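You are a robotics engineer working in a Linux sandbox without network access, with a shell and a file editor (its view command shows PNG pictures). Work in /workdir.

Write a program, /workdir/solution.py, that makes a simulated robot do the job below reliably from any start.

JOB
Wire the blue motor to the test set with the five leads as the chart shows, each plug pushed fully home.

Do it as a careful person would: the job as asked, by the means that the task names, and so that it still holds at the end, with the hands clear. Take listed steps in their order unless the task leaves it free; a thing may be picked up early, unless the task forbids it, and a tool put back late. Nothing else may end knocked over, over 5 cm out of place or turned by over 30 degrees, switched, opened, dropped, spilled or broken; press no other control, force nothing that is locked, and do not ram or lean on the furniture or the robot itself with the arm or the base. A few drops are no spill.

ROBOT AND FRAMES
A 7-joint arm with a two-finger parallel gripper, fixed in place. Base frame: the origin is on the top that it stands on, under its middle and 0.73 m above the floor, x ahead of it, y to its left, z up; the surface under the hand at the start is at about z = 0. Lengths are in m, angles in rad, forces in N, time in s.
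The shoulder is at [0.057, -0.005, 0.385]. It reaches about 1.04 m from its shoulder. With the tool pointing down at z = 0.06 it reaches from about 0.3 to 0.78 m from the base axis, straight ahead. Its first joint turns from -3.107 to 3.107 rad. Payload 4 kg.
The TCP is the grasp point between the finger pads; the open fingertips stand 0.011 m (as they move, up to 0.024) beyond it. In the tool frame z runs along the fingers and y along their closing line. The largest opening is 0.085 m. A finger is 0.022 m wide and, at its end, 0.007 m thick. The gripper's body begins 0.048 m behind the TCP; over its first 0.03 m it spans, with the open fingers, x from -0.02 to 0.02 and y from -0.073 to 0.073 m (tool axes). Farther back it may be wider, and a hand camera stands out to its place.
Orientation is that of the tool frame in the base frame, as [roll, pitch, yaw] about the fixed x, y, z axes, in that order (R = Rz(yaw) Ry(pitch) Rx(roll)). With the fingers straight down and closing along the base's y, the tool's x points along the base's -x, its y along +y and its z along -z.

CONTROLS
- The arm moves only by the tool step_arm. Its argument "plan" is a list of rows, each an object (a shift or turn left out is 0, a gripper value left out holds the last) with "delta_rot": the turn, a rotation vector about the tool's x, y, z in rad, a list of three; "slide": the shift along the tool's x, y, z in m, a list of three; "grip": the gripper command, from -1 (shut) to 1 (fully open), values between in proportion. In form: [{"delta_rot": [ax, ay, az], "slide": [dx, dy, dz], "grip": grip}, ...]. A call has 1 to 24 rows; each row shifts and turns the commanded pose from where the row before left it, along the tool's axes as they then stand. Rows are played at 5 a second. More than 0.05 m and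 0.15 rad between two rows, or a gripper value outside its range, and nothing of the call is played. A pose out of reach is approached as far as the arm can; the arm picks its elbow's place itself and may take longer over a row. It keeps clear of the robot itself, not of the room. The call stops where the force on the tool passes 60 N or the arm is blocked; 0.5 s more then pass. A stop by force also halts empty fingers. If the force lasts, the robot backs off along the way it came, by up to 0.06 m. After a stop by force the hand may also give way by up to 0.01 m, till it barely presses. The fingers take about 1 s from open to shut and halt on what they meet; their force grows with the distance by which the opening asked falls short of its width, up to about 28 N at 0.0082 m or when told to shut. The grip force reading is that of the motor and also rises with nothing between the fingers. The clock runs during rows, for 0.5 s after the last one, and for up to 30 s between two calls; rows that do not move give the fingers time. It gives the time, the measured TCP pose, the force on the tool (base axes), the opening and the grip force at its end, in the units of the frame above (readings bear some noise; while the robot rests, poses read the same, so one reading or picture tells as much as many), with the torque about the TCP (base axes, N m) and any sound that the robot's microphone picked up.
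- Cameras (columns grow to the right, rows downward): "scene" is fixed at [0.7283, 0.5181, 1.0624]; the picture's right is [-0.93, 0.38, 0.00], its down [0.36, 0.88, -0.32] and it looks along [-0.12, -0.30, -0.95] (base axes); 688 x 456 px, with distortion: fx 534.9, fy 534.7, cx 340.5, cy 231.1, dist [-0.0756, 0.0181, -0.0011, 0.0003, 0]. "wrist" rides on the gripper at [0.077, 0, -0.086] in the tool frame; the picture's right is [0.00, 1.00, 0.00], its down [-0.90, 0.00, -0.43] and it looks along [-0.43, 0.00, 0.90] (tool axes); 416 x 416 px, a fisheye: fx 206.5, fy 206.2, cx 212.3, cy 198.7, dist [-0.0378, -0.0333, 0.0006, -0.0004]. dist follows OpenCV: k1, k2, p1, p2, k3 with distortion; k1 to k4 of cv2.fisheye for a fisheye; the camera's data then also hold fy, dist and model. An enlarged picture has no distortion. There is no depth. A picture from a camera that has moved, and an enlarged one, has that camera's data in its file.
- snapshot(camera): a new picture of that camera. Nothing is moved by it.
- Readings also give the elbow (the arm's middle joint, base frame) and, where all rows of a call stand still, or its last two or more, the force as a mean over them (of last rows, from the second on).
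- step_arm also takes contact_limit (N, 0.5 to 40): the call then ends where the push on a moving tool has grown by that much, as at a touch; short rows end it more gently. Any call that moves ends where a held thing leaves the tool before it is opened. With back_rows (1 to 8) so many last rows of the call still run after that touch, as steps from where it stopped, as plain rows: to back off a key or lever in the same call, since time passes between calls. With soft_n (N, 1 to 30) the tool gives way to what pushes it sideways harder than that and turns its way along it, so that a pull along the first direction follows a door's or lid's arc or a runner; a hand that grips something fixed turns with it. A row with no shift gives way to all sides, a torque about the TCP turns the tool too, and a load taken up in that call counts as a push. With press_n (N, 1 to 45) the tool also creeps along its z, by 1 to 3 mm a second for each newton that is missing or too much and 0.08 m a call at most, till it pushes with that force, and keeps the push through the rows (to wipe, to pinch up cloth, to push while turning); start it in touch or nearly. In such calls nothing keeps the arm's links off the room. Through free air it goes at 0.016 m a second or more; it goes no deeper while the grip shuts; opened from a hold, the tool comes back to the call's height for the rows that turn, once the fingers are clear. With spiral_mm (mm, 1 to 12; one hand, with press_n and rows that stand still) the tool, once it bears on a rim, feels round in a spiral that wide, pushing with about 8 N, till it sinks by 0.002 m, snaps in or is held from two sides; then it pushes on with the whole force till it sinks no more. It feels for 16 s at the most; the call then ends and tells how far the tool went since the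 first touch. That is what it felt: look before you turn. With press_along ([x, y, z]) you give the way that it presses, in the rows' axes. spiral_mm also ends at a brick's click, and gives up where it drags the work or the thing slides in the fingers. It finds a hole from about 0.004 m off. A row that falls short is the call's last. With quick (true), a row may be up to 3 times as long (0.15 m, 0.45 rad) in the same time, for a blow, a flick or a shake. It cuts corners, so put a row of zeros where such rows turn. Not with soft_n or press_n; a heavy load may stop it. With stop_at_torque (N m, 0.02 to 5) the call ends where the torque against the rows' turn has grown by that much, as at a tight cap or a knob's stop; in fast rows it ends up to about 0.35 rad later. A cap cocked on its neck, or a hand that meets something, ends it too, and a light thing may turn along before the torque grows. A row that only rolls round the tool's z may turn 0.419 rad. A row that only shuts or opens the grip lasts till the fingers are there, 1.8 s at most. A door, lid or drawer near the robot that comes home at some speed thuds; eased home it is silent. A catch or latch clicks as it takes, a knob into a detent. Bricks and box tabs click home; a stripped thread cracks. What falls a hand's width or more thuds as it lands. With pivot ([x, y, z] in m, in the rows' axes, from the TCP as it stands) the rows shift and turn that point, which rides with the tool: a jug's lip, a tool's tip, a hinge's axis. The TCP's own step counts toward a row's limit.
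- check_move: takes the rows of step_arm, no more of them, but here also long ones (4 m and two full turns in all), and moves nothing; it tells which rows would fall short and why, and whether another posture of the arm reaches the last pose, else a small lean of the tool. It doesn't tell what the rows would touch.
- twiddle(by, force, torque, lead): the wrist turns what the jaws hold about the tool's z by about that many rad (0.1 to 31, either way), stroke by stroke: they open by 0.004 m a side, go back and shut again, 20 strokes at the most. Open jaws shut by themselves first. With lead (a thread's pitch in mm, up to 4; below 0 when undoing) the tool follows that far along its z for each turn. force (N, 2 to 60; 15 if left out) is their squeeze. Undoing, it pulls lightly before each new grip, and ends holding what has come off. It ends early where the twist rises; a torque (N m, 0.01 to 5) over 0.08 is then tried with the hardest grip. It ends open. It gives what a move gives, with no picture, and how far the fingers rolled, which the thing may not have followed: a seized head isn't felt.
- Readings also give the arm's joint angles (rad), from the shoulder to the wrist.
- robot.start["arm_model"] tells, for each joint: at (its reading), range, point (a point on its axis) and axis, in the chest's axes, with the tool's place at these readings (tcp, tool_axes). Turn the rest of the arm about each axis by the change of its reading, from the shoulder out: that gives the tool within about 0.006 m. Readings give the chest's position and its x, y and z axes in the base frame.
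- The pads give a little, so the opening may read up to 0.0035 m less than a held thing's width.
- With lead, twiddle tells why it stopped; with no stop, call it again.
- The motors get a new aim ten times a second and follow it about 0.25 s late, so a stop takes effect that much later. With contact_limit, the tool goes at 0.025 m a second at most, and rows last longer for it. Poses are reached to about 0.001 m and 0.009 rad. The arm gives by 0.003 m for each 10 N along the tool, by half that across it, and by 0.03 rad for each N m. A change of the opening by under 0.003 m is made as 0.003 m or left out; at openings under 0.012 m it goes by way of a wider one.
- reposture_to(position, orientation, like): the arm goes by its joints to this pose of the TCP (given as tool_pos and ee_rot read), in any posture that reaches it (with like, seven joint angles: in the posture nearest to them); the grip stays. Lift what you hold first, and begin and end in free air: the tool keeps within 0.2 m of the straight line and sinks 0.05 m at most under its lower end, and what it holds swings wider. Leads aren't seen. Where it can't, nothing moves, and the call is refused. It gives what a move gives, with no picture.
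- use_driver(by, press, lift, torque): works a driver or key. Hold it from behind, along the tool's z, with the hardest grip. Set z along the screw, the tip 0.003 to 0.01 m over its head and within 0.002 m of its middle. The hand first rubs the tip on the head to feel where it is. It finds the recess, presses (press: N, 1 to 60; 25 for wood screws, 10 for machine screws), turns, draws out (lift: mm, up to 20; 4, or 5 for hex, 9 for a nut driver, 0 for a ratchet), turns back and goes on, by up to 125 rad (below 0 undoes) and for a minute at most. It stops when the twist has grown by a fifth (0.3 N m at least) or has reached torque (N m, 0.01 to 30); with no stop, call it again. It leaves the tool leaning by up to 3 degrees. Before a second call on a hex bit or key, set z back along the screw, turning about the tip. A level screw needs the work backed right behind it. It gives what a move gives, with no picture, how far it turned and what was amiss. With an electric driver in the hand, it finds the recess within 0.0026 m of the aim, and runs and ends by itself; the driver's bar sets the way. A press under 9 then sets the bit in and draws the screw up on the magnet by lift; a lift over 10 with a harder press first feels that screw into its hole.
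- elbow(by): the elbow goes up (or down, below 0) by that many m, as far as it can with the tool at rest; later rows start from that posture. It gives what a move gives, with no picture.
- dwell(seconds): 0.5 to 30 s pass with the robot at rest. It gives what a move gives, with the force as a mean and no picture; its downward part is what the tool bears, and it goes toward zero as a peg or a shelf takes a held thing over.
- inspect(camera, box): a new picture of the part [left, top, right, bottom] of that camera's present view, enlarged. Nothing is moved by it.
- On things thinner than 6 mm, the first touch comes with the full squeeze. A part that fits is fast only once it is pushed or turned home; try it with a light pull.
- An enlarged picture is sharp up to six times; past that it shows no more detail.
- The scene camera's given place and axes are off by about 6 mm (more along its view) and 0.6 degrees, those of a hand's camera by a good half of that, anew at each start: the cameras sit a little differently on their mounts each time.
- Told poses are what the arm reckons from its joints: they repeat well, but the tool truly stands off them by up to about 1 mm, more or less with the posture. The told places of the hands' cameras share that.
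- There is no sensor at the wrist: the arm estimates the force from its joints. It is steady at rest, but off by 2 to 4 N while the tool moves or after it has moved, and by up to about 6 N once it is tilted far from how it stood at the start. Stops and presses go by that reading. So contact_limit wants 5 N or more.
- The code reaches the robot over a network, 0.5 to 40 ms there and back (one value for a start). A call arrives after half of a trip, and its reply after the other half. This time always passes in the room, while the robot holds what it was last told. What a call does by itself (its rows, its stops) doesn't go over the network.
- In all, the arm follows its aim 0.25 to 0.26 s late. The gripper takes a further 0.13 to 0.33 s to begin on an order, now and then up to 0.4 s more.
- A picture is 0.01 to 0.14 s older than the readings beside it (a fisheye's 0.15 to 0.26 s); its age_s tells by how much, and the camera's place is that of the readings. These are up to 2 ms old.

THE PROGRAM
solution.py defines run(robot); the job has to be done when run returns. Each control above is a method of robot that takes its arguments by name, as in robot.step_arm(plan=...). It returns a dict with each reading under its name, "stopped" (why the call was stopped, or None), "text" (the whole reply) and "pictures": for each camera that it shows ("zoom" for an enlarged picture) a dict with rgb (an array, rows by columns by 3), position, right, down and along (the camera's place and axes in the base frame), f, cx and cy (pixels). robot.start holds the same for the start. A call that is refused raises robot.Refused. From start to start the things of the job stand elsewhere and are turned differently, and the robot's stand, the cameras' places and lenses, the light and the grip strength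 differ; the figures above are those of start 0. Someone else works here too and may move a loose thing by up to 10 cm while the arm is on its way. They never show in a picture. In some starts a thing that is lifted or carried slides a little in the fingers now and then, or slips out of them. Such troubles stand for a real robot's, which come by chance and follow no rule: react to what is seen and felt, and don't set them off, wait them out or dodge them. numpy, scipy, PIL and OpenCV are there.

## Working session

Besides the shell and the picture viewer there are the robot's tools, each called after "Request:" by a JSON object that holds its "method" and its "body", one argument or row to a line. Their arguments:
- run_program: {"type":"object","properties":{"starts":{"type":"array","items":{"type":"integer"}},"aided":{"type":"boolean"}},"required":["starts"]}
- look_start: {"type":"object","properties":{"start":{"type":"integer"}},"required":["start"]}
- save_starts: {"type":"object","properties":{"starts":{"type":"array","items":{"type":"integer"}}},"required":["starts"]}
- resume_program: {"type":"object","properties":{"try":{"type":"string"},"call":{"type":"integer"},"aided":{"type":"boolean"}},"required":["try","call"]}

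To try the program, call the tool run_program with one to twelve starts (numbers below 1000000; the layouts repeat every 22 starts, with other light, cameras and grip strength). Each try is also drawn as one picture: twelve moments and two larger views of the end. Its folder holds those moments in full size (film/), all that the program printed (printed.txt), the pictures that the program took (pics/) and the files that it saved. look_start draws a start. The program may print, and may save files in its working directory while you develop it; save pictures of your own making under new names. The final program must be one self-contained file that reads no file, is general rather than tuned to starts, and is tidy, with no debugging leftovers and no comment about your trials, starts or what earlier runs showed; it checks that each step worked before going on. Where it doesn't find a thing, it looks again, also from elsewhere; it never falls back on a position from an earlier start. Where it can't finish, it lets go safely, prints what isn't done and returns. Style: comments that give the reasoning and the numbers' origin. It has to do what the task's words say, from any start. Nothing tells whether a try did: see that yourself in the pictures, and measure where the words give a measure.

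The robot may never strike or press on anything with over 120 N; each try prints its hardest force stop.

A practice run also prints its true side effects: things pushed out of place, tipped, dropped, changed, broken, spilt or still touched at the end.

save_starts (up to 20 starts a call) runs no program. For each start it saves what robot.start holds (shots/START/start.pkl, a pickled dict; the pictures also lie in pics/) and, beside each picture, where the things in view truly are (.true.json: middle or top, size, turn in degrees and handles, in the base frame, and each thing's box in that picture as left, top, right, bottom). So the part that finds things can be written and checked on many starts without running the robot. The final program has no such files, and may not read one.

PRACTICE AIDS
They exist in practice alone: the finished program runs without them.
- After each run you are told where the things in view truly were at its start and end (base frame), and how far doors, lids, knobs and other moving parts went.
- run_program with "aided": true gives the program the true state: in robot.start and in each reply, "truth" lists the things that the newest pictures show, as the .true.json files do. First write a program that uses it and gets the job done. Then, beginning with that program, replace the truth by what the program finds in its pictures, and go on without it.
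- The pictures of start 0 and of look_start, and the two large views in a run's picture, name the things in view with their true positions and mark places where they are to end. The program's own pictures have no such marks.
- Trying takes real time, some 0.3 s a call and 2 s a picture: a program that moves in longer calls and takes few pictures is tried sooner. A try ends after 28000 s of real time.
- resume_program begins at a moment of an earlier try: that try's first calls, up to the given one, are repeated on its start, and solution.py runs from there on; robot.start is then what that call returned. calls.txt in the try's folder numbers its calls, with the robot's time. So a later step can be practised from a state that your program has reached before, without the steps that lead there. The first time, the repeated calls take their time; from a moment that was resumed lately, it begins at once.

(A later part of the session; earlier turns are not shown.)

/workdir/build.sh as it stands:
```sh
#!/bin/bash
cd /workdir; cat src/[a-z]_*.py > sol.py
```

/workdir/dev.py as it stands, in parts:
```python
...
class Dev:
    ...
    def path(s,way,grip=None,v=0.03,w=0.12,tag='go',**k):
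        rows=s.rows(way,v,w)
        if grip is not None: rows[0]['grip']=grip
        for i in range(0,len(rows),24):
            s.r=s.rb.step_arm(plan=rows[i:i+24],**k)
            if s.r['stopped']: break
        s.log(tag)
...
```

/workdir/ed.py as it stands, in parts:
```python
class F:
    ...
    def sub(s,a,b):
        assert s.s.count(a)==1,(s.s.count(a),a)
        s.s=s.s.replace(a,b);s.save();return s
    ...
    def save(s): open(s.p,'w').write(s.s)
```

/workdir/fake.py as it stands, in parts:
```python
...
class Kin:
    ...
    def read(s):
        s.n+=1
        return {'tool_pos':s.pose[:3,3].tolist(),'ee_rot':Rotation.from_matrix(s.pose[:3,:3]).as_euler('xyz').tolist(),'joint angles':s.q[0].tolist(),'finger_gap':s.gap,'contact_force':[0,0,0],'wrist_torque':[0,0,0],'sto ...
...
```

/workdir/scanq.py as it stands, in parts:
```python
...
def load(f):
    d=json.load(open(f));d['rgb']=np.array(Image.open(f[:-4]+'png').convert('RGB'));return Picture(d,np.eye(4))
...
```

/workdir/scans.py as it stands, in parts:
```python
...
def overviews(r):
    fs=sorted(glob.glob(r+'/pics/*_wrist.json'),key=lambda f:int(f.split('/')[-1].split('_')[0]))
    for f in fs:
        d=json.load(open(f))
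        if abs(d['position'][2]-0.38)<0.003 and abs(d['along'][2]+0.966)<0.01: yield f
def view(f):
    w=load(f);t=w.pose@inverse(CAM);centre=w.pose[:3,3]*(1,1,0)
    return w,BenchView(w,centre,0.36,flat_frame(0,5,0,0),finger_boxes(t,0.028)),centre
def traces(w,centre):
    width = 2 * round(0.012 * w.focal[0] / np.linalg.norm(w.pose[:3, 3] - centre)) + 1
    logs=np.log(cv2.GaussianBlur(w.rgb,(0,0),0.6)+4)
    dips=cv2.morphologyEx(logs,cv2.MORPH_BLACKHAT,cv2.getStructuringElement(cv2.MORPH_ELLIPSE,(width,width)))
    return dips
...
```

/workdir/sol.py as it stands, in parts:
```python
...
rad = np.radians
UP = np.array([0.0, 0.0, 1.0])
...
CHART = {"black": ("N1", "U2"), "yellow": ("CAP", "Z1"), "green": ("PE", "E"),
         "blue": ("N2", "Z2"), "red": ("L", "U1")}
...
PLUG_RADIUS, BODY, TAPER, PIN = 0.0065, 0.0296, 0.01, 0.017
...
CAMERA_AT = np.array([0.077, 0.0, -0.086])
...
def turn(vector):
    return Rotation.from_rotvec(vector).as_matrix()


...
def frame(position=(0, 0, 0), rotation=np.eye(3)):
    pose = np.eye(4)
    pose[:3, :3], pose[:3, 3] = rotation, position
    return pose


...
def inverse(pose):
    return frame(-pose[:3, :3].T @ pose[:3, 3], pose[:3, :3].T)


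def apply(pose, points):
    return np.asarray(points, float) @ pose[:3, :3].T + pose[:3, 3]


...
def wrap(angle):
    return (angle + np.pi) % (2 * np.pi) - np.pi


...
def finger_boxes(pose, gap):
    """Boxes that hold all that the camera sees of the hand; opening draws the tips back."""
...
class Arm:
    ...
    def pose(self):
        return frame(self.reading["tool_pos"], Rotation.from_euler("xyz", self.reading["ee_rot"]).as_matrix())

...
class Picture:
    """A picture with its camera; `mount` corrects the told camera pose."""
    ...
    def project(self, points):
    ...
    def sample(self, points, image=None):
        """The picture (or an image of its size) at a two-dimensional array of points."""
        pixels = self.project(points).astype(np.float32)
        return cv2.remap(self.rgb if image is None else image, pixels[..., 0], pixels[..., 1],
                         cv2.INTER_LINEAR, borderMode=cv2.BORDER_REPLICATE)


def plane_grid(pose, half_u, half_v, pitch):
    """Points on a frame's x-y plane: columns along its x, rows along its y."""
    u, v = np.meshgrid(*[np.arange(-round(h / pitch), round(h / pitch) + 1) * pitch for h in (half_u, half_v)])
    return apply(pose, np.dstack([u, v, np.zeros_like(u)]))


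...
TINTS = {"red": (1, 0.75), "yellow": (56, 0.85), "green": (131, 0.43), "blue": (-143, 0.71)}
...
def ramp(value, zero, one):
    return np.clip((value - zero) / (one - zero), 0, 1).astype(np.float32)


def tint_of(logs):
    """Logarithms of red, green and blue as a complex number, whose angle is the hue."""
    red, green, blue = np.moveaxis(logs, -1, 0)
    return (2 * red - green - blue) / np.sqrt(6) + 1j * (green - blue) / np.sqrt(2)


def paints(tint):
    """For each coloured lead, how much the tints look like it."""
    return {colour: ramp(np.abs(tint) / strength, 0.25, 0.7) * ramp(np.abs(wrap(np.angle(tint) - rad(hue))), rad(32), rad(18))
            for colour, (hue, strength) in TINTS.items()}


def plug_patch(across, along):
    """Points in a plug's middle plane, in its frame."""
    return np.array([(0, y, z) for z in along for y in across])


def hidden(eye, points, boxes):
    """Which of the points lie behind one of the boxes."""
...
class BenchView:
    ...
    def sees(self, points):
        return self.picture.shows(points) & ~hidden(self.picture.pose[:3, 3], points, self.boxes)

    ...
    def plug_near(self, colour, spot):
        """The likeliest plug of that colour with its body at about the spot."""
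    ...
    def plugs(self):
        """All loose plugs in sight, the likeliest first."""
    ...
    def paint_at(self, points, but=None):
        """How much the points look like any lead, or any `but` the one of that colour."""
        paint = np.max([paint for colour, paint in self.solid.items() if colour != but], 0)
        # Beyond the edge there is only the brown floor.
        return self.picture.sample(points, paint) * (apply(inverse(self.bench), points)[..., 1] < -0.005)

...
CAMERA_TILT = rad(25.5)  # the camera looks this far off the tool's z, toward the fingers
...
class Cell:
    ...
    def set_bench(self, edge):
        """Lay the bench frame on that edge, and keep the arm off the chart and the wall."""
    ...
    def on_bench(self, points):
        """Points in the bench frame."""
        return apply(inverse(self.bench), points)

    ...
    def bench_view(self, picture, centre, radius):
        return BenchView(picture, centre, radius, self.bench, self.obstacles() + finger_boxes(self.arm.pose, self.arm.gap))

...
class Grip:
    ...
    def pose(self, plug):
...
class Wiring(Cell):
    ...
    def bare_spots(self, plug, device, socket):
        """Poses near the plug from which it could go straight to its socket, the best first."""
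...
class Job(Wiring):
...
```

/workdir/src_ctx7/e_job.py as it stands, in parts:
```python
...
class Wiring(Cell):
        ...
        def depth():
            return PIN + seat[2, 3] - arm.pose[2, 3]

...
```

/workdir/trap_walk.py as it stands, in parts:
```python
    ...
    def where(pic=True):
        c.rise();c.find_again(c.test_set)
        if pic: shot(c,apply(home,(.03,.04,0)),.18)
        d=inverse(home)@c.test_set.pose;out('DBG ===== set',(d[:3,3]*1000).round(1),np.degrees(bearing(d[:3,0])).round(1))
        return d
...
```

View /workdir/v/m.png

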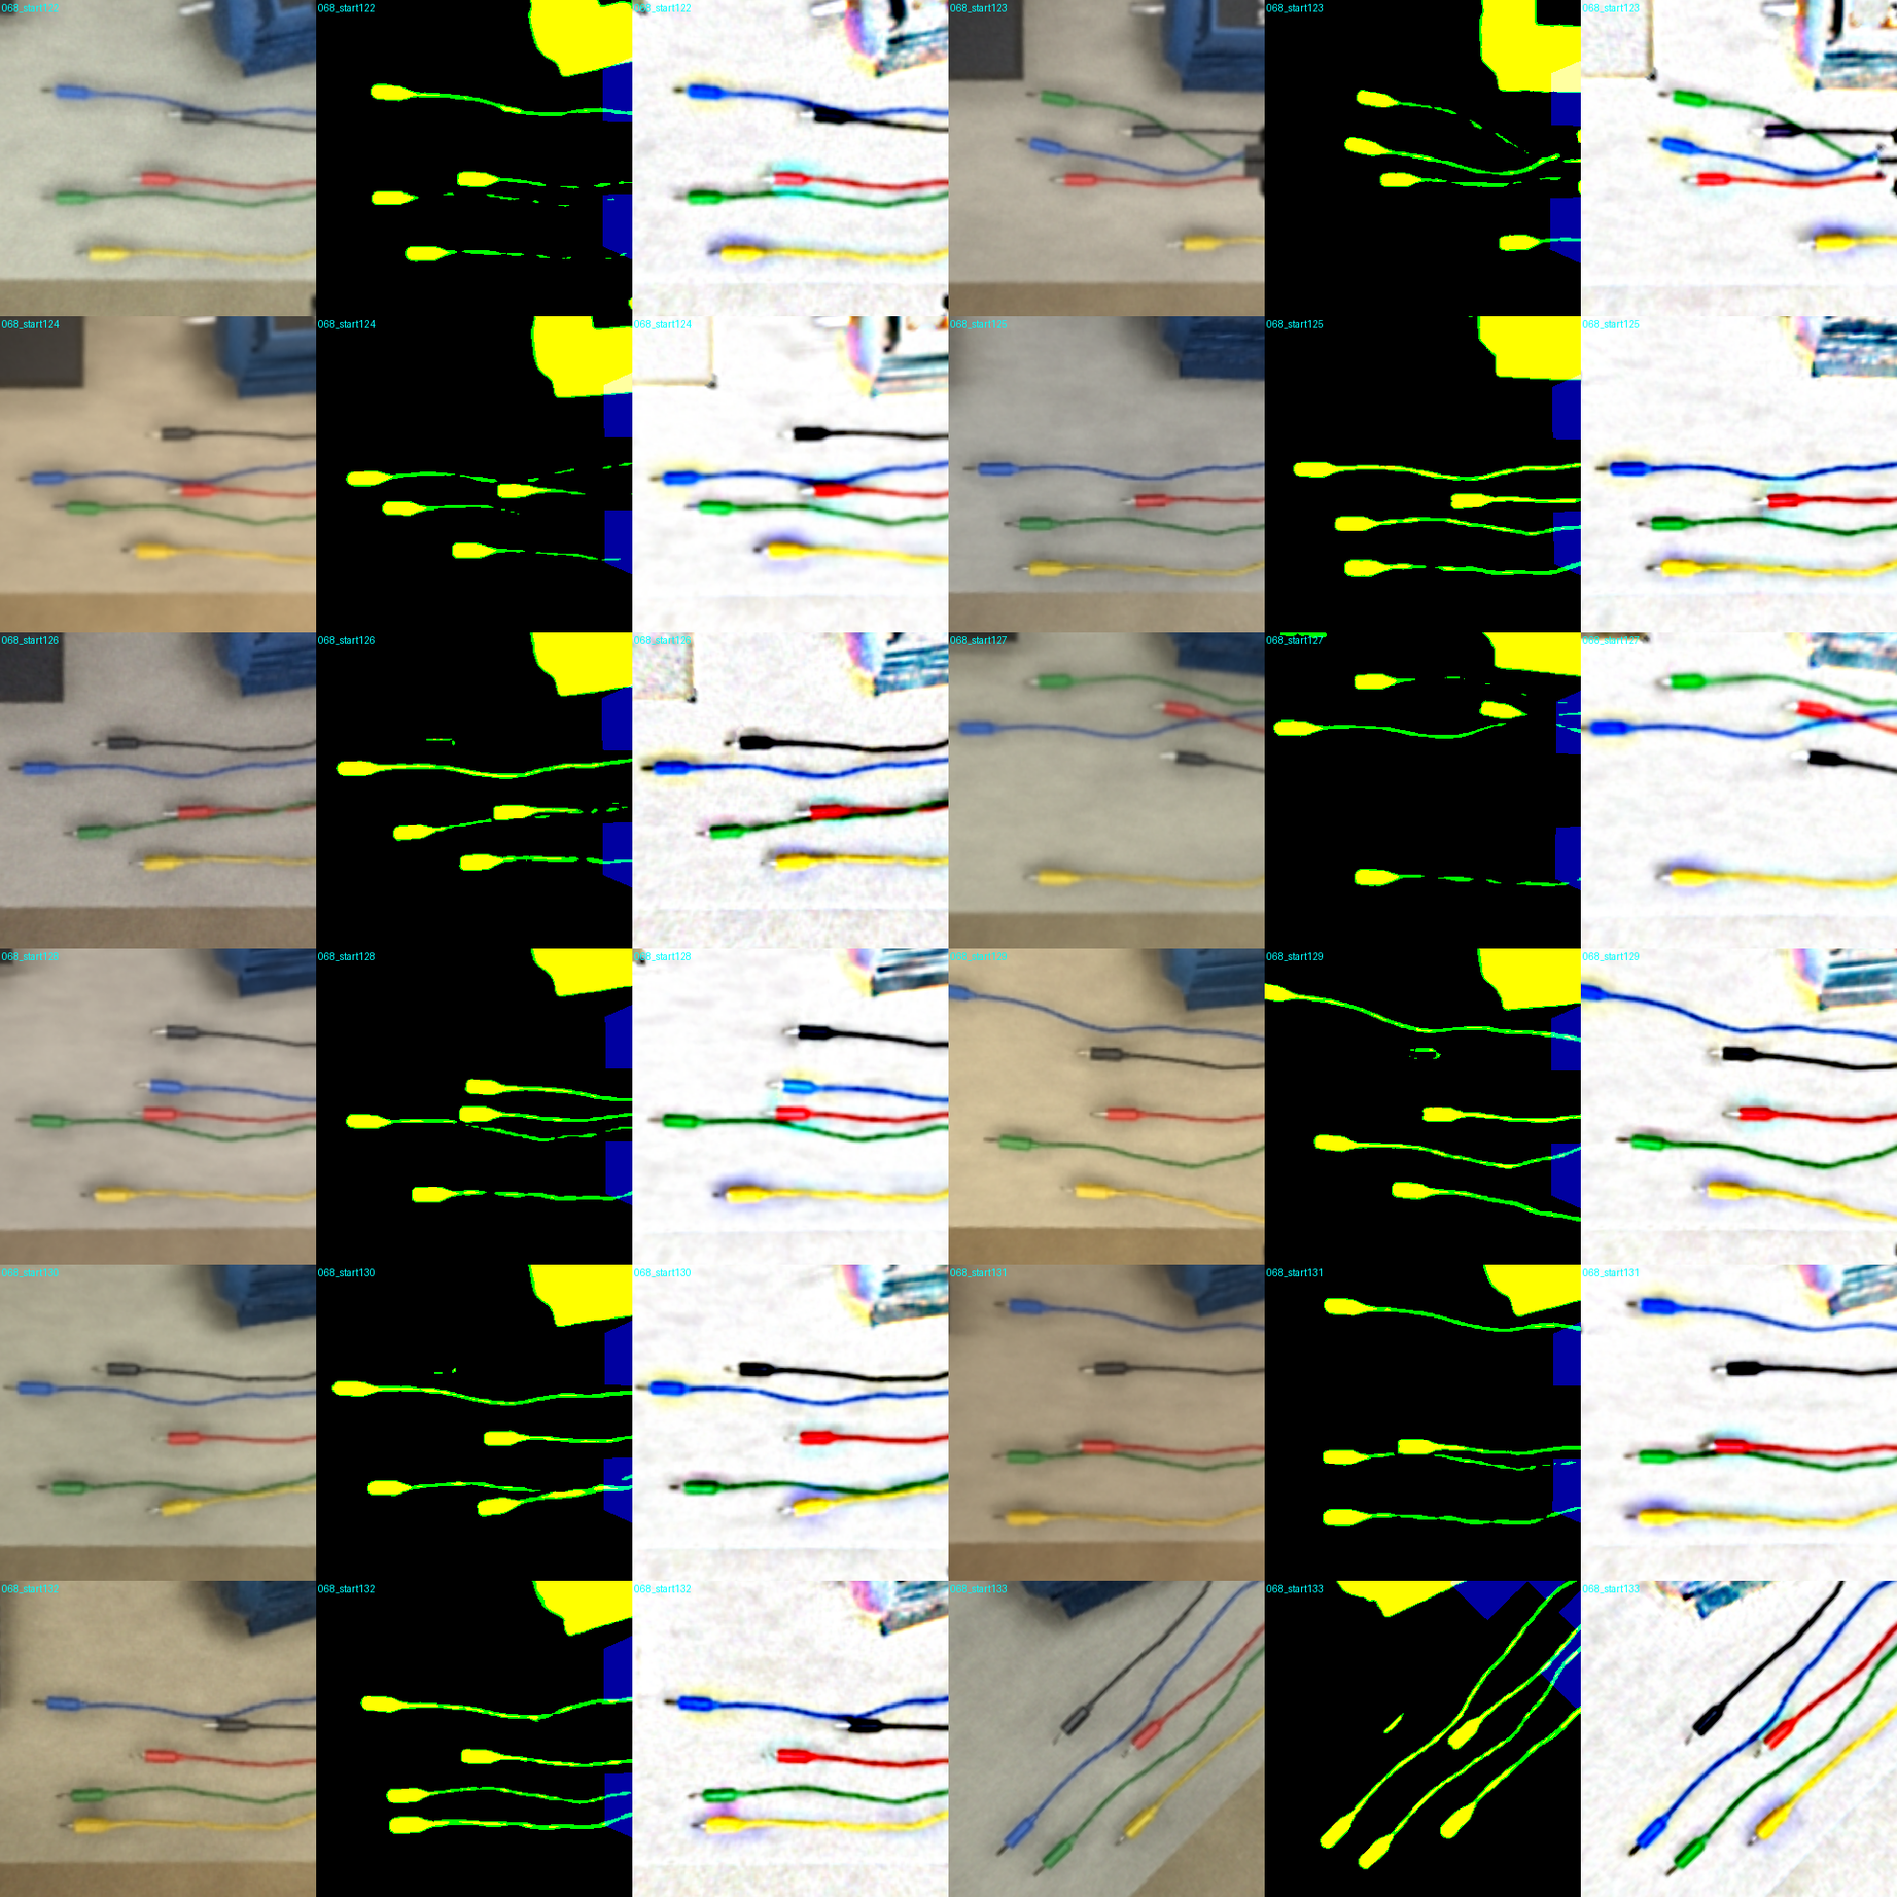

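```bash
cd /workdir; cat rec.py; ls *.py | tr '\n' ' '; ls runs | awk -F_ '{print $1}' | uniq -c | tail -16; ls runs/065_start6; ls runs/065_start6/rec | head -5; grep -n "class Arm" -A40 src/a_base.py
```

```text
"""Development only: a robot proxy that records calls, pictures and truth."""
import pickle, time, numpy as np, cv2, traceback, sys, os
KNOWN=('time_s','tool_pos','ee_rot','contact_force','wrist_torque','finger_gap','gripper_force','joint angles','elbow','chest position','chest axes',"joints allow a turn about the tool's z of",'mean force')
def out(*a):
    with open('log.txt','a') as f: print(*a,file=f)
class Rec:
    def __init__(s,robot,n0=0):
        s._r=robot;s.start=robot.start;s.Refused=robot.Refused;s.n=n0;s.last=robot.start;s.t0=time.time()
        os.makedirs('rec',exist_ok=True)
        pickle.dump(robot.start,open('start.pkl','wb'))
        s.truth=robot.start.get('truth');s.job=None
    def __getattr__(s,name):
        f=getattr(s._r,name)
        def call(**k):
            s.n+=1
            who='/'.join(fr.name for fr in traceback.extract_stack()[:-1] if fr.filename.endswith('sol.py'))[-60:]
            try: r=f(**k)
            except s.Refused as e:
                out(s.n,name,'REFUSED',e,who);raise
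            if r.get('truth'): s.truth=r['truth']
            if 'tool_pos' in r:
                s.last=r
                extra=[l[:80] for l in r['text'].split('\n') if l.split(':')[0] not in KNOWN]
                if name=='reposture_to': extra.append('like '+str(np.round(np.subtract(r['joint angles'],k['like']),2).tolist()))
                extra=[e for e in extra if not e.startswith(('hardest press','stops so far','mean force'))]
                out(s.n,name[:4],'t',r['time_s'],'p',r['tool_pos'],'F',r['contact_force'],'gap',r['finger_gap'],'q',np.round(r['joint angles'],1).tolist(),who.split('/',0)[0][-34:],extra or '')
            elif name=='check_move':
                if 'would fall short' in r['text']: out(s.n,'check',r['text'][:170],who[-30:])
            for cam,pic in r.get('pictures',{}).items():
                st={}
                if s.job is not None:
                    st=dict(mount=s.job.mount,motor=s.job.motor.pose,test_set=s.job.test_set.pose,wired=(dict(s.job.motor.wired),dict(s.job.test_set.wired)),bench=s.job.bench)
                pickle.dump(dict(pic=pic,last={a:b for a,b in s.last.items() if a not in('pictures','truth')},truth=r.get('truth'),who=who,state=st),open(f'rec/{s.n:04d}.pkl','wb'))
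                out(s.n,'pic',cam,'f',pic['f'],who[-40:])
            return r
        return call
close_eval.py coll.py dev.py drape_eval.py drape_eval2.py drape_set.py ed.py exp.py exp_main.py fake.py final_v2.py final_v3.py hand.py held_eval.py held_set.py hts.py ins.py jumps.py lay.py lib.py mont.py ortho.py ov.py pics.py pics2.py pin_eval.py plan_test.py rec.py res.py rough.py rp.py scanp.py scanq.py scanr.py scans.py sh.py shots.py show.py sol.py sol13.py solution.py sub.py summ.py sw.py t.py t124.py t2.py t3.py t4.py t5.py t6.py t7.py t8.py t9.py tops.py tq.py tr.py trap.py trap_peel.py trap_push.py trap_shovel.py trap_sling.py trap_walk.py zs.py       1 053
      1 054
      1 055
     12 056
     12 057
      4 058
      4 059
      4 060
      6 061
     12 062
      1 063
      1 064
     12 065
      1 066
      1 067
     12 068
calls.txt
film
film.png
log.txt
pics
printed.txt
rec
solution.py
start.pkl
0009.pkl
0015.pkl
0020.pkl
0028.pkl
0035.pkl
247:class ArmModel:
248-    """Kinematics for many postures at once, to foresee where straight moves lead."""
249-
250-    def __init__(self, start):
251-        model, chest = start["arm_model"], np.array(start["chest position"])
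252-        self.at = np.array(model["at"])
253-        self.low, self.high = np.array(model["range"]).T
254-        self.points = np.array(model["point"]) + chest
255-        self.axes = np.array(model["axis"]) / np.linalg.norm(model["axis"], axis=1)[:, None]
256-        self.tool = frame(np.array(model["tcp"]) + chest,
257-                          Rotation.from_matrix(np.array(model["tool_axes"]).T).as_matrix())
258-
259-    def forward(self, q):
260-        """Tool position and rotation, and each joint's point and axis."""
261-        rotation, shift = np.tile(np.eye(3), (len(q), 1, 1)), np.zeros((len(q), 3))
262-        points, axes = [], []
263-        for point, axis, angle in zip(self.points, self.axes, (q - self.at).T):
264-            points.append(rotation @ point + shift)
265-            axes.append(rotation @ axis)
266-            rotation = rotation @ turn(angle[:, None] * axis)
267-            shift = points[-1] - rotation @ point
268-        return (rotation @ self.tool[:3, 3] + shift, rotation @ self.tool[:3, :3],
269-                np.stack(points, 1), np.stack(axes, 1))
270-
271-    def solve(self, q, pose, rounds):
272-        """Least joint motion to the pose, as the robot does it; also tells who got there."""
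273-        for _ in range(rounds):
274-            position, rotation, points, axes = self.forward(q)
275-            # Angles count as the arc that they make at 0.3 m, the length of the hand.
276-            error = np.c_[pose[:3, 3] - position, 0.3 * rotvec(pose[:3, :3] @ rotation.transpose(0, 2, 1))]
277-            jacobian = np.concatenate([np.cross(axes, position[:, None] - points), 0.3 * axes], 2)
278-            normal = jacobian.transpose(0, 2, 1) @ jacobian + 2e-4 * np.eye(6)
279-            step = (jacobian @ np.linalg.solve(normal, error[..., None]))[..., 0]
280-            step *= 0.4 / np.maximum(0.4, np.abs(step).max(1, keepdims=True))
281-            q = np.clip(q + step, self.low, self.high)
282-        return q, np.linalg.norm(error, axis=1) < 0.002
283-
284-    def room(self, q, boxes):
285-        """Clearance of the links (0.05 m thick), and margin to the joints' ends."""
286-        points = self.forward(q)[2]
287-        # Upper arm, forearm and the first half of the wrist; the rest counts as hand.
--
323:class Arm:
324-    """The robot's controls in terms of poses."""
325-
326-    def __init__(self, robot):
327-        self.robot = robot
328-        self.reading = robot.start
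329-        self.model = ArmModel(robot.start)
330-        self.wall = None
331-        self.sounds = ""        # all that was heard since someone cleared it
332-
333-    @property
334-    def pose(self):
335-        return frame(self.reading["tool_pos"], Rotation.from_euler("xyz", self.reading["ee_rot"]).as_matrix())
336-
337-    @property
338-    def joints(self):
339-        return np.array([self.reading["joint angles"]])
340-
341-    @property
342-    def gap(self):
343-        return self.reading["finger_gap"]
344-
345-    @property
346-    def force(self):
347-        return np.array(self.reading["contact_force"])
348-
349-    @staticmethod
350-    def rows(poses):
351-        steps = [inverse(a) @ b for a, b in zip(poses, poses[1:])]
352-        return [{"slide": step[:3, 3].tolist(), "delta_rot": rotvec(step[:3, :3]).tolist()} for step in steps]
353-
354-    def play(self, rows, **options):
355-        """Play rows; False if the call was stopped."""
356-        self.reading = self.robot.step_arm(plan=rows, **options)
357-        self.sounds += "".join(line for line in self.reading["text"].splitlines() if line.startswith("heard"))
358-        return not self.reading["stopped"]
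359-
360-    def wall_room(self, poses):
361-        """The links' least distance from the wall, from here through the poses."""
362-        if self.wall is None:
363-            return np.inf
```

```bash
cd /workdir; cat > scant.py <<'E'
from scans import *
COL=dict(red=(255,0,0),yellow=(255,220,0),green=(0,200,0),blue=(60,90,255),black=(160,160,160))
def lines(w,centre):
    dips=traces(w,centre)
    core=cv2.GaussianBlur(dips**2,(0,0),1.2)**.5
    tint=-tint_of(core);sat=np.abs(tint)/(core.max(2)+1e-6)
    hue=np.argmin([np.abs(wrap(np.angle(tint)-rad(h))) for h,_ in TINTS.values()],0)
    lab=np.where(sat>0.19,hue,4)
    return {c:(lab==i)&(dips.max(2)>0.2) for i,c in enumerate([*TINTS,'black'])},sat
if __name__=='__main__':
    import random;random.seed(int(sys.argv[1]))
    fs=[f for r in glob.glob('runs/06[258]*')+glob.glob('runs/05[67]*') for f in overviews(r)];random.shuffle(fs)
    W=480;m=Image.new('RGB',(4*W,4*W))
    for j,f in enumerate(fs[:8]):
        w,v,c=view(f)
        g=plane_grid(frame((*c[:2],PLUG_RADIUS)),0.24,0.24,0.001)
        L,sat=lines(w,c);im=sum(w.sample(g,L[k].astype(np.float32))[...,None]*np.array(COL[k]) for k in L)+(~v.sees(g))[...,None]*40
        for i,im in enumerate([w.sample(g),im]):
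            x=Image.fromarray(np.clip(im,0,255).astype(np.uint8)).resize((W,W),Image.NEAREST);ImageDraw.Draw(x).text((2,2),f[5:],fill=(0,255,255))
            m.paste(x,(W*(i+2*(j%2)),W*(j//2)))
    m.save('v/m.png')
E
python scant.py 1
```

```text
(no output)
```

View /workdir/v/m.png

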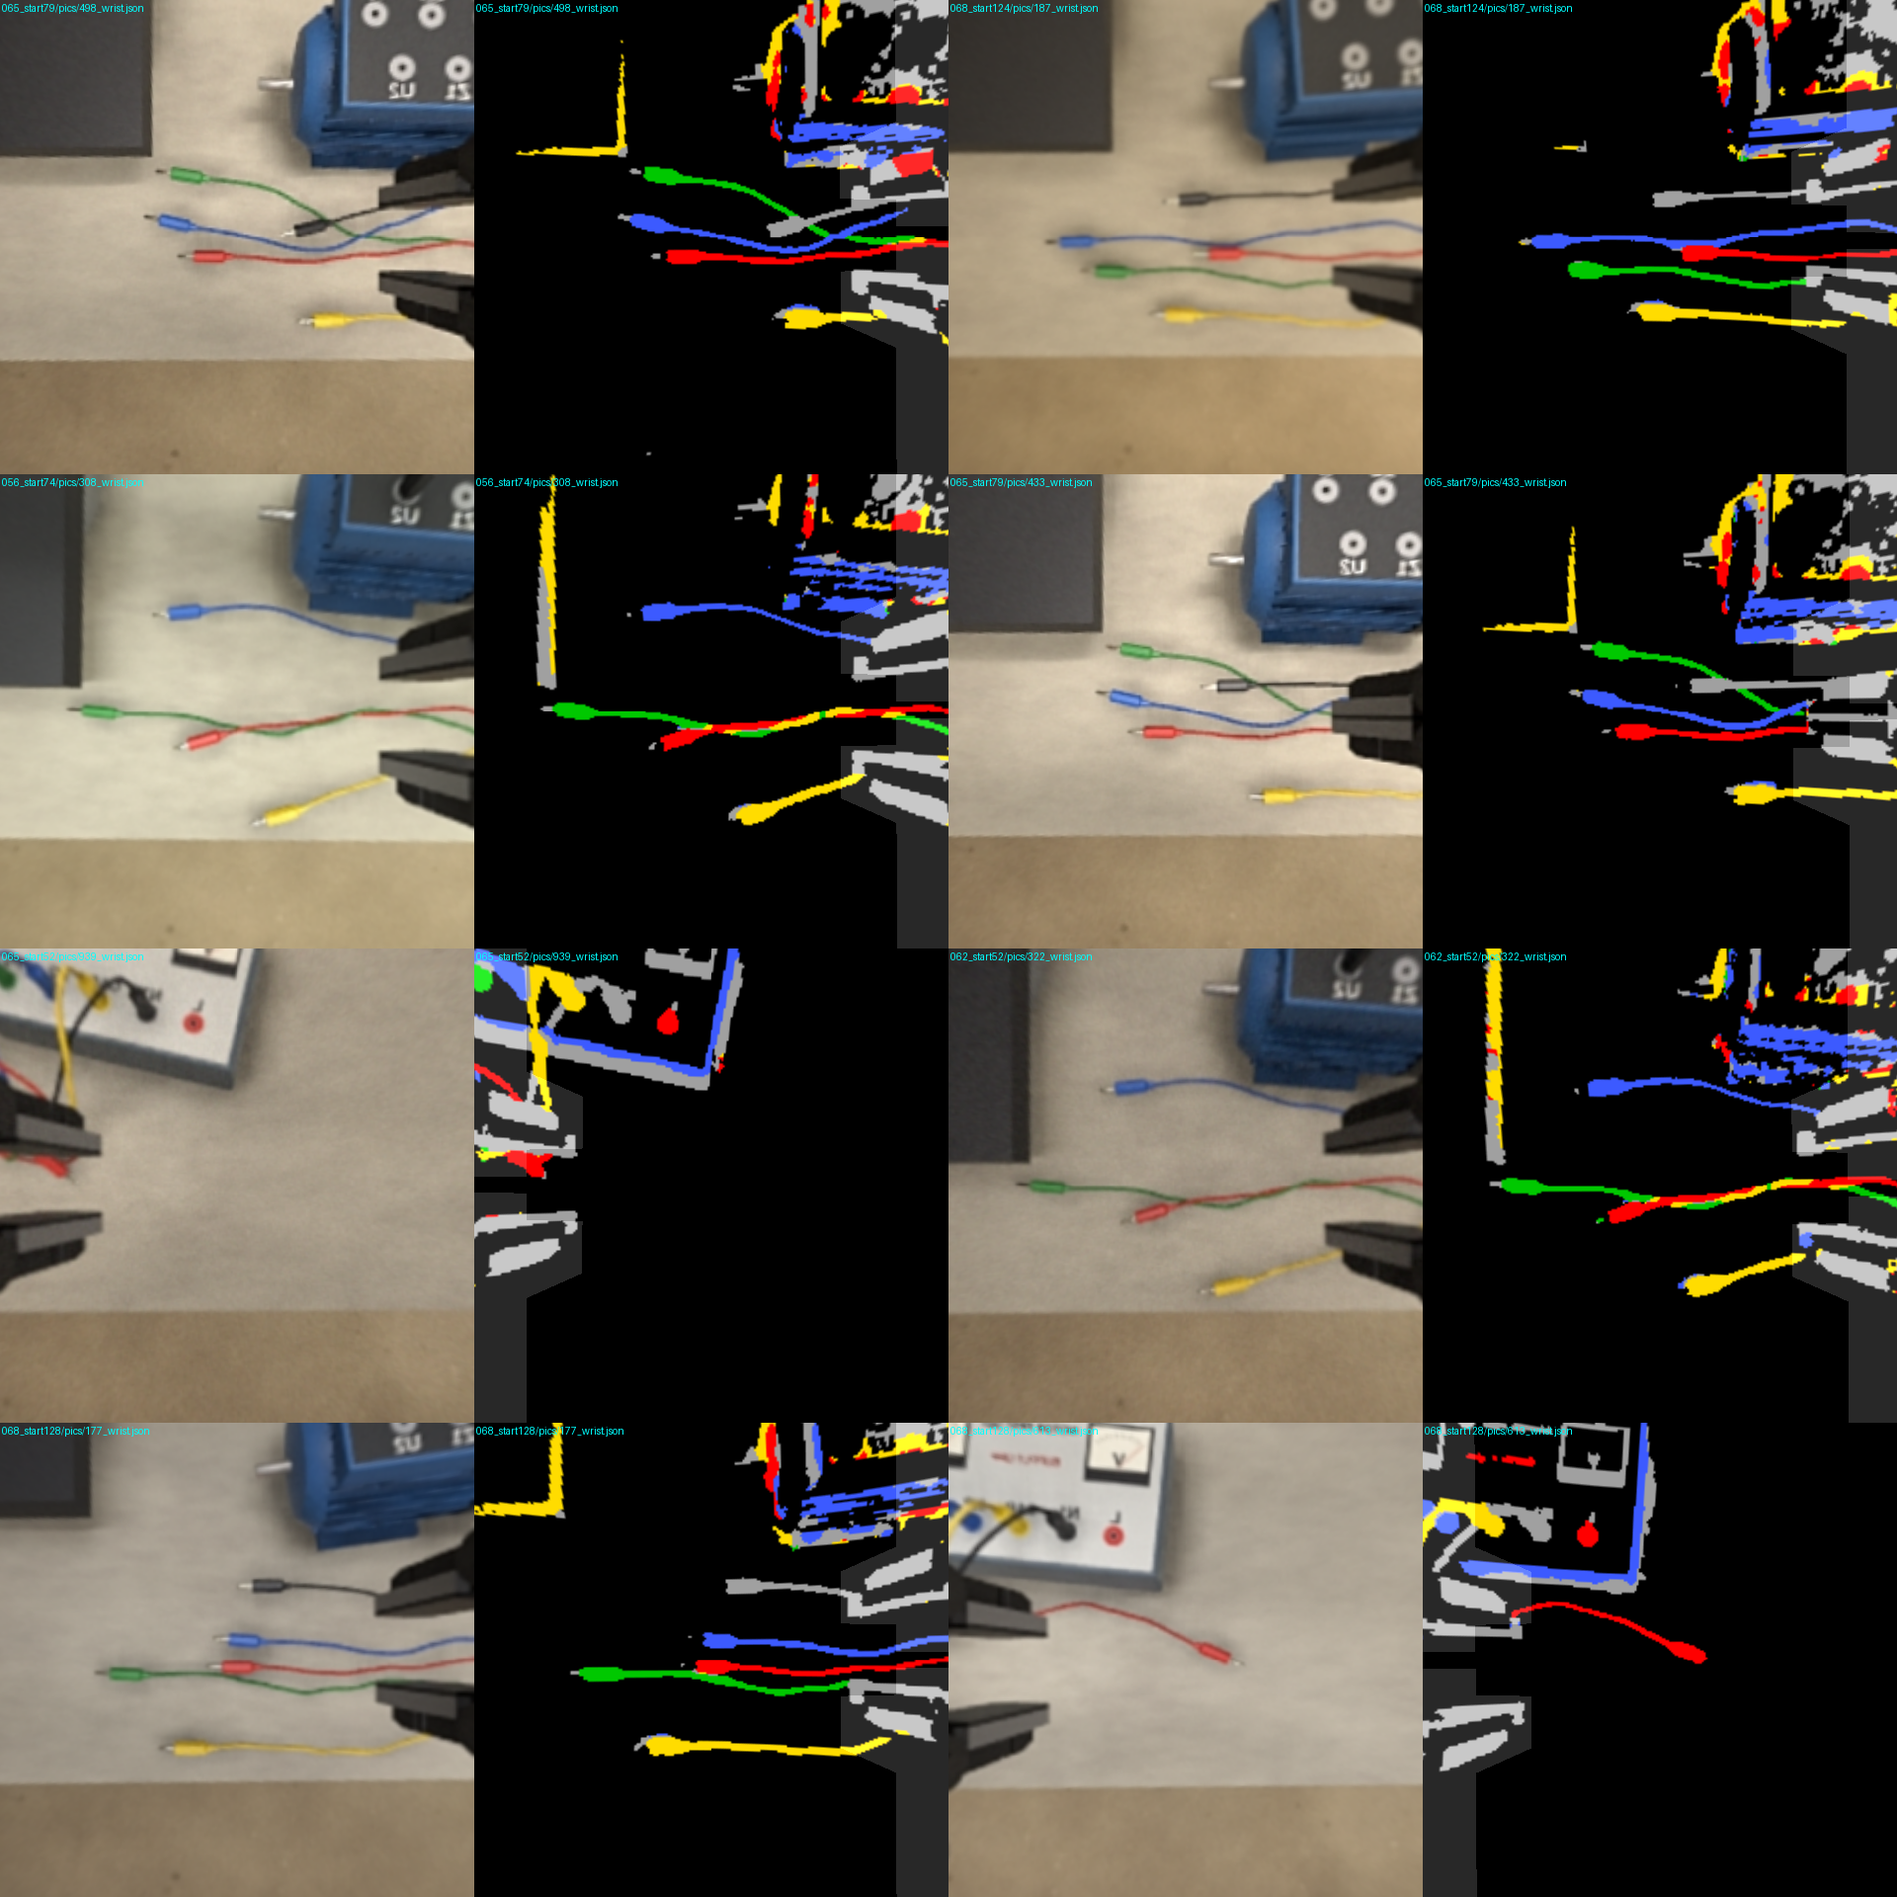

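```bash
cd /workdir; cp sol.py sol_v3.py; cat ed.py; python - <<'E'
from ed import F
F('c').sub('''        tint = tint_of(logs)
        self.paint = paints(tint)
''','''        tint = tint_of(logs)
        self.logs, self.paint = logs.astype(np.float32), paints(tint)
''')
F('c').sub('''        narrow = cv2.morphologyEx(dark.astype(np.float32), cv2.MORPH_TOPHAT, np.ones((width, width)))
''','''        self.window = np.ones((width, width))
        narrow = cv2.morphologyEx(dark.astype(np.float32), cv2.MORPH_TOPHAT, self.window)
''')
F('c').sub('''    def bare_radius(self, points, but):
        """How far the bench is seen to be bare round the points, but for one lead."""
        bare = self.in_sight & (self.paint_at(self.grid, but) < 0.4)
''','''    def strands(self, but):
        """A map of all leads but one, for wide pictures, where blur takes most of a cable's colour.

        It still dips below the bench to both sides, by 0.3 or more in red, green or blue; the grain has 0.1.
        """
        dips = cv2.morphologyEx(self.logs, cv2.MORPH_BLACKHAT, self.window)
        # The deepest dips tell the colour for their fringes too; green, the palest, has a tint of 0.3 times their depth.
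        core = np.sqrt(cv2.GaussianBlur(dips ** 2, (0, 0), 1.2))
        tint = -tint_of(core)
        nearest = np.argmin([np.abs(wrap(np.angle(tint) - rad(hue))) for hue, _ in TINTS.values()], axis=0)
        colours = np.where(np.abs(tint) > 0.19 * core.max(2), np.array(list(TINTS))[nearest], "black")
        return ramp(dips.max(2), 0.15, 0.4) * (colours != but)

    def bare_radius(self, points, but):
        """How far the bench is seen to be bare round the points, but for one lead."""
        bare = self.in_sight & (np.maximum(self.paint_at(self.grid, but), self.picture.sample(self.grid, self.strands(but))) < 0.4)
''')
F('d').sub('''    def enlarge(self, points):
        """An enlarged picture of the part of the wrist camera's view that holds the points."""
        # The camera's told place rides with the tool, so the lens's first picture tells the box.
        lens = Picture(self.lens, self.mount)
        lens.pose = self.arm.pose @ frame(CAMERA_AT, turn([0, -CAMERA_TILT, 0]) @ turn(UP * np.pi / 2)) @ self.mount
''','''    def lens_now(self):
        """The wrist camera as it stands; its told place rides with the tool, so that takes no new picture."""
        lens = Picture(self.lens, self.mount)
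        lens.pose = self.arm.pose @ frame(CAMERA_AT, turn([0, -CAMERA_TILT, 0]) @ turn(UP * np.pi / 2)) @ self.mount
        return lens

    def enlarge(self, points):
        """An enlarged picture of the part of the wrist camera's view that holds the points."""
        lens = self.lens_now()
''')
F('d').sub('''    def look_closer(self, plug):
''','''    def has_in_view(self, plug):
        """Whether the plug can be enlarged from here; with an end behind a finger it can't be told from its reverse."""
        lens, ends = self.lens_now(), apply(plug.pose, plug_patch((-PLUG_RADIUS, PLUG_RADIUS), (PIN, -BODY - PIN)))
        return (np.abs(lens.project(plug.middle) - lens.centre).max() < 100
                and not hidden(lens.pose[:3, 3], ends, finger_boxes(self.arm.pose, self.arm.gap)).any())

    def look_closer(self, plug):
''')
F('d').sub('''                camera = self.overview.picture
                if np.abs(camera.project(plug.middle) - camera.centre).max() > 100:
''','''                if not self.has_in_view(plug):
''')
E
./build.sh
cat > spots.py <<'E'
import glob,pickle,re,ast,sys,time,types,numpy as np
import sol,sol_v3
from multiprocessing import Pool
def events():
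    ev=[]
    for r in sorted(glob.glob('runs/056*')+glob.glob('runs/06[125]*')):
        L=open(r+'/log.txt').read().splitlines();n=0;ov=zm=None;cur=None
        for l in L:
            w=l.split()
            if not w: continue
            if w[0].isdigit():
                n=int(w[0])
                if w[1]=='pic' and 'overlook' in l: ov=n
                if w[1]=='pic' and 'look_closer' in l: zm=n
            elif l.startswith('DBG ====='):
                head=w[2:];cur=None
            elif l.startswith('DBG rough') and ov:
                P=ast.literal_eval(l[l.index('[['):]);cur=dict(run=r,n=n,ov=ov,zm=zm,colour=head[0],dev=head[1],plug=P[0],spot=P[2],after=[]);ev.append(cur)
            elif cur is not None and l.startswith('DBG') and w[1] in('slip','TROUBLE','push'): cur['after'].append((n,' '.join(w[1:])[:40]))
    return ev
def setup(S,e):
    st=pickle.load(open(e['run']+'/start.pkl','rb'));o=pickle.load(open(f"{e['run']}/rec/{e['ov']:04d}.pkl",'rb'));z=pickle.load(open(f"{e['run']}/rec/{e['zm']:04d}.pkl",'rb'))
    c=S.Job(types.SimpleNamespace(start=st));s=o['state'];c.arm.reading=o['last'];c.mount=s['mount'];c.motor.pose=s['motor'];c.test_set.pose=s['test_set'];c.motor.wired,c.test_set.wired=s['wired'];c.set_bench(s['bench'])
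    p=S.Picture(o['pic'],c.mount);c.overview=c.bench_view(p,p.pose[:3,3]*(1,1,0),0.36)
    c.arm.reading=z['last'];c.enlarge=lambda pts:S.Picture(z['pic'],c.mount)
    at=S.apply(c.bench,(*e['plug'],0))
    cand=c.overview.plug_near(e['colour'],at);cand=min([cand]+[q for q in c.overview.plugs() if q.colour==e['colour']],key=lambda q:np.linalg.norm(q.pose[:2,3]-at[:2]) + (q is cand)*0.02)
    plug=c.look_closer(cand) or cand
    dev=c.motor if e['dev']=='motor' else c.test_set
    return c,plug,dev,S.CHART[e['colour']][dev is c.motor]
def spare(c,plug,spot):
    along,need=np.array([(0.012,0.01),(-0.008,0.017),(-0.02,0.021),(-0.032,0.019),(-0.05,0.008)]).T
    return (c.overview.bare_radius(sol.apply(spot,along[:,None]*sol.UP),plug.colour)-need).min()
def one(e):
    try:
        c,plug,dev,sock=setup(sol,e);new=next(c.bare_spots(plug,dev,sock),None)
        if 'old' not in e:
            c0,p0,d0,_=setup(sol_v3,e);e['old']=next(c0.bare_spots(p0,d0,sock),None)
        e.update(pose=plug.pose,new=new,s_old=None if e['old'] is None else spare(c,plug,e['old']),s_new=None if new is None else spare(c,plug,new))
    except Exception as x: e['err']=repr(x)
    return e
if __name__=='__main__':
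    import os
    ev=pickle.load(open('spots.pkl','rb')) if os.path.exists('spots.pkl') else events();print(len(ev));t=time.time()
    with Pool(2) as P: ev=P.map(one,ev,chunksize=4)
    pickle.dump(ev,open('spots.pkl','wb'));print(time.time()-t,sum('err' in e for e in ev),[e['err'] for e in ev if 'err' in e][:3])
E
rm -f spots.pkl; OMP_NUM_THREADS=1 OPENBLAS_NUM_THREADS=1 python spots.py
```

```text
class F:
    def __init__(s,n): s.p=next(iter(__import__('glob').glob(f'/workdir/src/{n}_*.py')));s.s=open(s.p).read()
    def sub(s,a,b):
        assert s.s.count(a)==1,(s.s.count(a),a)
        s.s=s.s.replace(a,b);s.save();return s
    def cut(s,a,b,new):
        assert s.s.count(a)==1,(s.s.count(a),a)
        i=s.s.index(a);j=s.s.index(b,i) if b else len(s.s)
        s.s=s.s[:i]+new+s.s[j:];s.save();return s
    def save(s): open(s.p,'w').write(s.s)
292
457.50570368766785 0 []
```

```bash
cd /workdir; cat > spots2.py <<'E'
import pickle,numpy as np
ev=pickle.load(open('spots.pkl','rb'))
print('no spot old/new',sum(e['old'] is None for e in ev),sum(e['new'] is None for e in ev))
ok=[e for e in ev if e['old'] is not None and e['new'] is not None]
d=lambda a,b:np.linalg.norm(a[:2,3]-b[:2,3])
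do=np.array([d(e['old'],e['pose']) for e in ok]);dn=np.array([d(e['new'],e['pose']) for e in ok]);so=np.array([e['s_old'] for e in ok]);sn=np.array([e['s_new'] for e in ok])
q=[10,25,50,75,90,97]
print('dist old',np.percentile(do,q).round(3),'new',np.percentile(dn,q).round(3));print('spare old',np.percentile(so,q).round(3),'new',np.percentile(sn,q).round(3))
print('changed',np.mean([d(e['old'],e['new'])>0.012 for e in ok]))
def outcome(e):
    a=[t for _,t in e['after']]
    if not a: return 'letgo'
    if 'push True' in ' '.join(a) and not any('TROUBLE' in t for t in a): return 'wired'
    t=[(n,t) for n,t in e['after'] if 'TROUBLE' in t]
    return ('early ' if t and t[0][0]-e['n']<15 else '')+(t[0][1][8:32] if t else '?')
from collections import Counter
for name,sel in (('on cable',lambda s:s<-0.004),('free',lambda s:s>=-0.004)):
    print(name,Counter(outcome(e) for e in ev if e['s_old'] is not None and sel(e['s_old'])).most_common())
print([(e['run'][5:],e['n'],e['colour'],e['dev']) for e in ev if e['new'] is None])
E
python spots2.py
cat > spots3.py <<'E'
from spots import *
from sol import *
from PIL import Image,ImageDraw
import random
ev=pickle.load(open('spots.pkl','rb'));random.seed(int(sys.argv[1]))
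d=lambda a,b:np.linalg.norm(a[:2,3]-b[:2,3])
sel=[e for e in ev if e['old'] is not None and (e['new'] is None or d(e['old'],e['new'])>0.012)]
sel.sort(key=lambda e:-(1 if e['new'] is None else d(e['new'],e['pose'])))
sel=sel[int(sys.argv[1])::int(sys.argv[2])][:20]
W=390;m=Image.new('RGB',(5*W,4*W))
for j,e in enumerate(sel):
    c,plug,dev,_=setup(sol,e);F=c.bench@frame(c.on_bench(plug.middle));F[2,3]=PLUG_RADIUS
    g=plane_grid(F,0.22,0.22,0.001);x=Image.fromarray(c.overview.picture.sample(g).astype(np.uint8)).resize((W,W));D=ImageDraw.Draw(x)
    for pose,col in ((plug.pose,'white'),(e['old'],'magenta'),(e['new'],'cyan')):
        if pose is None: continue
        P=(apply(inverse(F)@pose,[(0,0,0),(0,0,-BODY)])[:,:2]+0.22)/0.44*W
        D.line([tuple(P[0]),tuple(P[1])],fill=col,width=3);D.ellipse([*(P[0]-3),*(P[0]+3)],outline=col)
    D.text((2,2),f"{e['run'][5:]} {e['n']} {e['colour']} {e['dev']} {e['s_old']:.3f} {e['s_new'] or 0:.3f}",fill=(0,255,255));m.paste(x,(W*(j%5),W*(j//5)))
m.save('v/m.png')
E
python spots3.py 0 3
```

```text
no spot old/new 0 0
dist old [0.02  0.03  0.05  0.09  0.103 0.112] new [0.022 0.032 0.057 0.095 0.108 0.117]
spare old [-0.001  0.007  0.013  0.023  0.056  0.088] new [0.012 0.013 0.016 0.024 0.056 0.088]
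changed 0.273972602739726
on cable [('wired', 12), ('letgo', 4), ('the fingers landed on so', 4), ('early the fingers landed on so', 3), ("the fingers didn't get t", 2), ('the cable keeps drawing ', 1), ('?', 1), ('the arm stopped: stopped', 1)]
free [('letgo', 101), ('wired', 90), ('early the green plug is not wh', 35), ('the plug has slid in the', 8), ('early the fingers landed on so', 8), ('the cable keeps drawing ', 6), ('the fingers landed on so', 3), ('?', 3), ("the fingers didn't get t", 2), ('early the arm stopped: stopped', 2), ("early the fingers didn't get t", 2), ('the arm stopped: its elb', 2), ('the arm fell short', 2)]
[]
```

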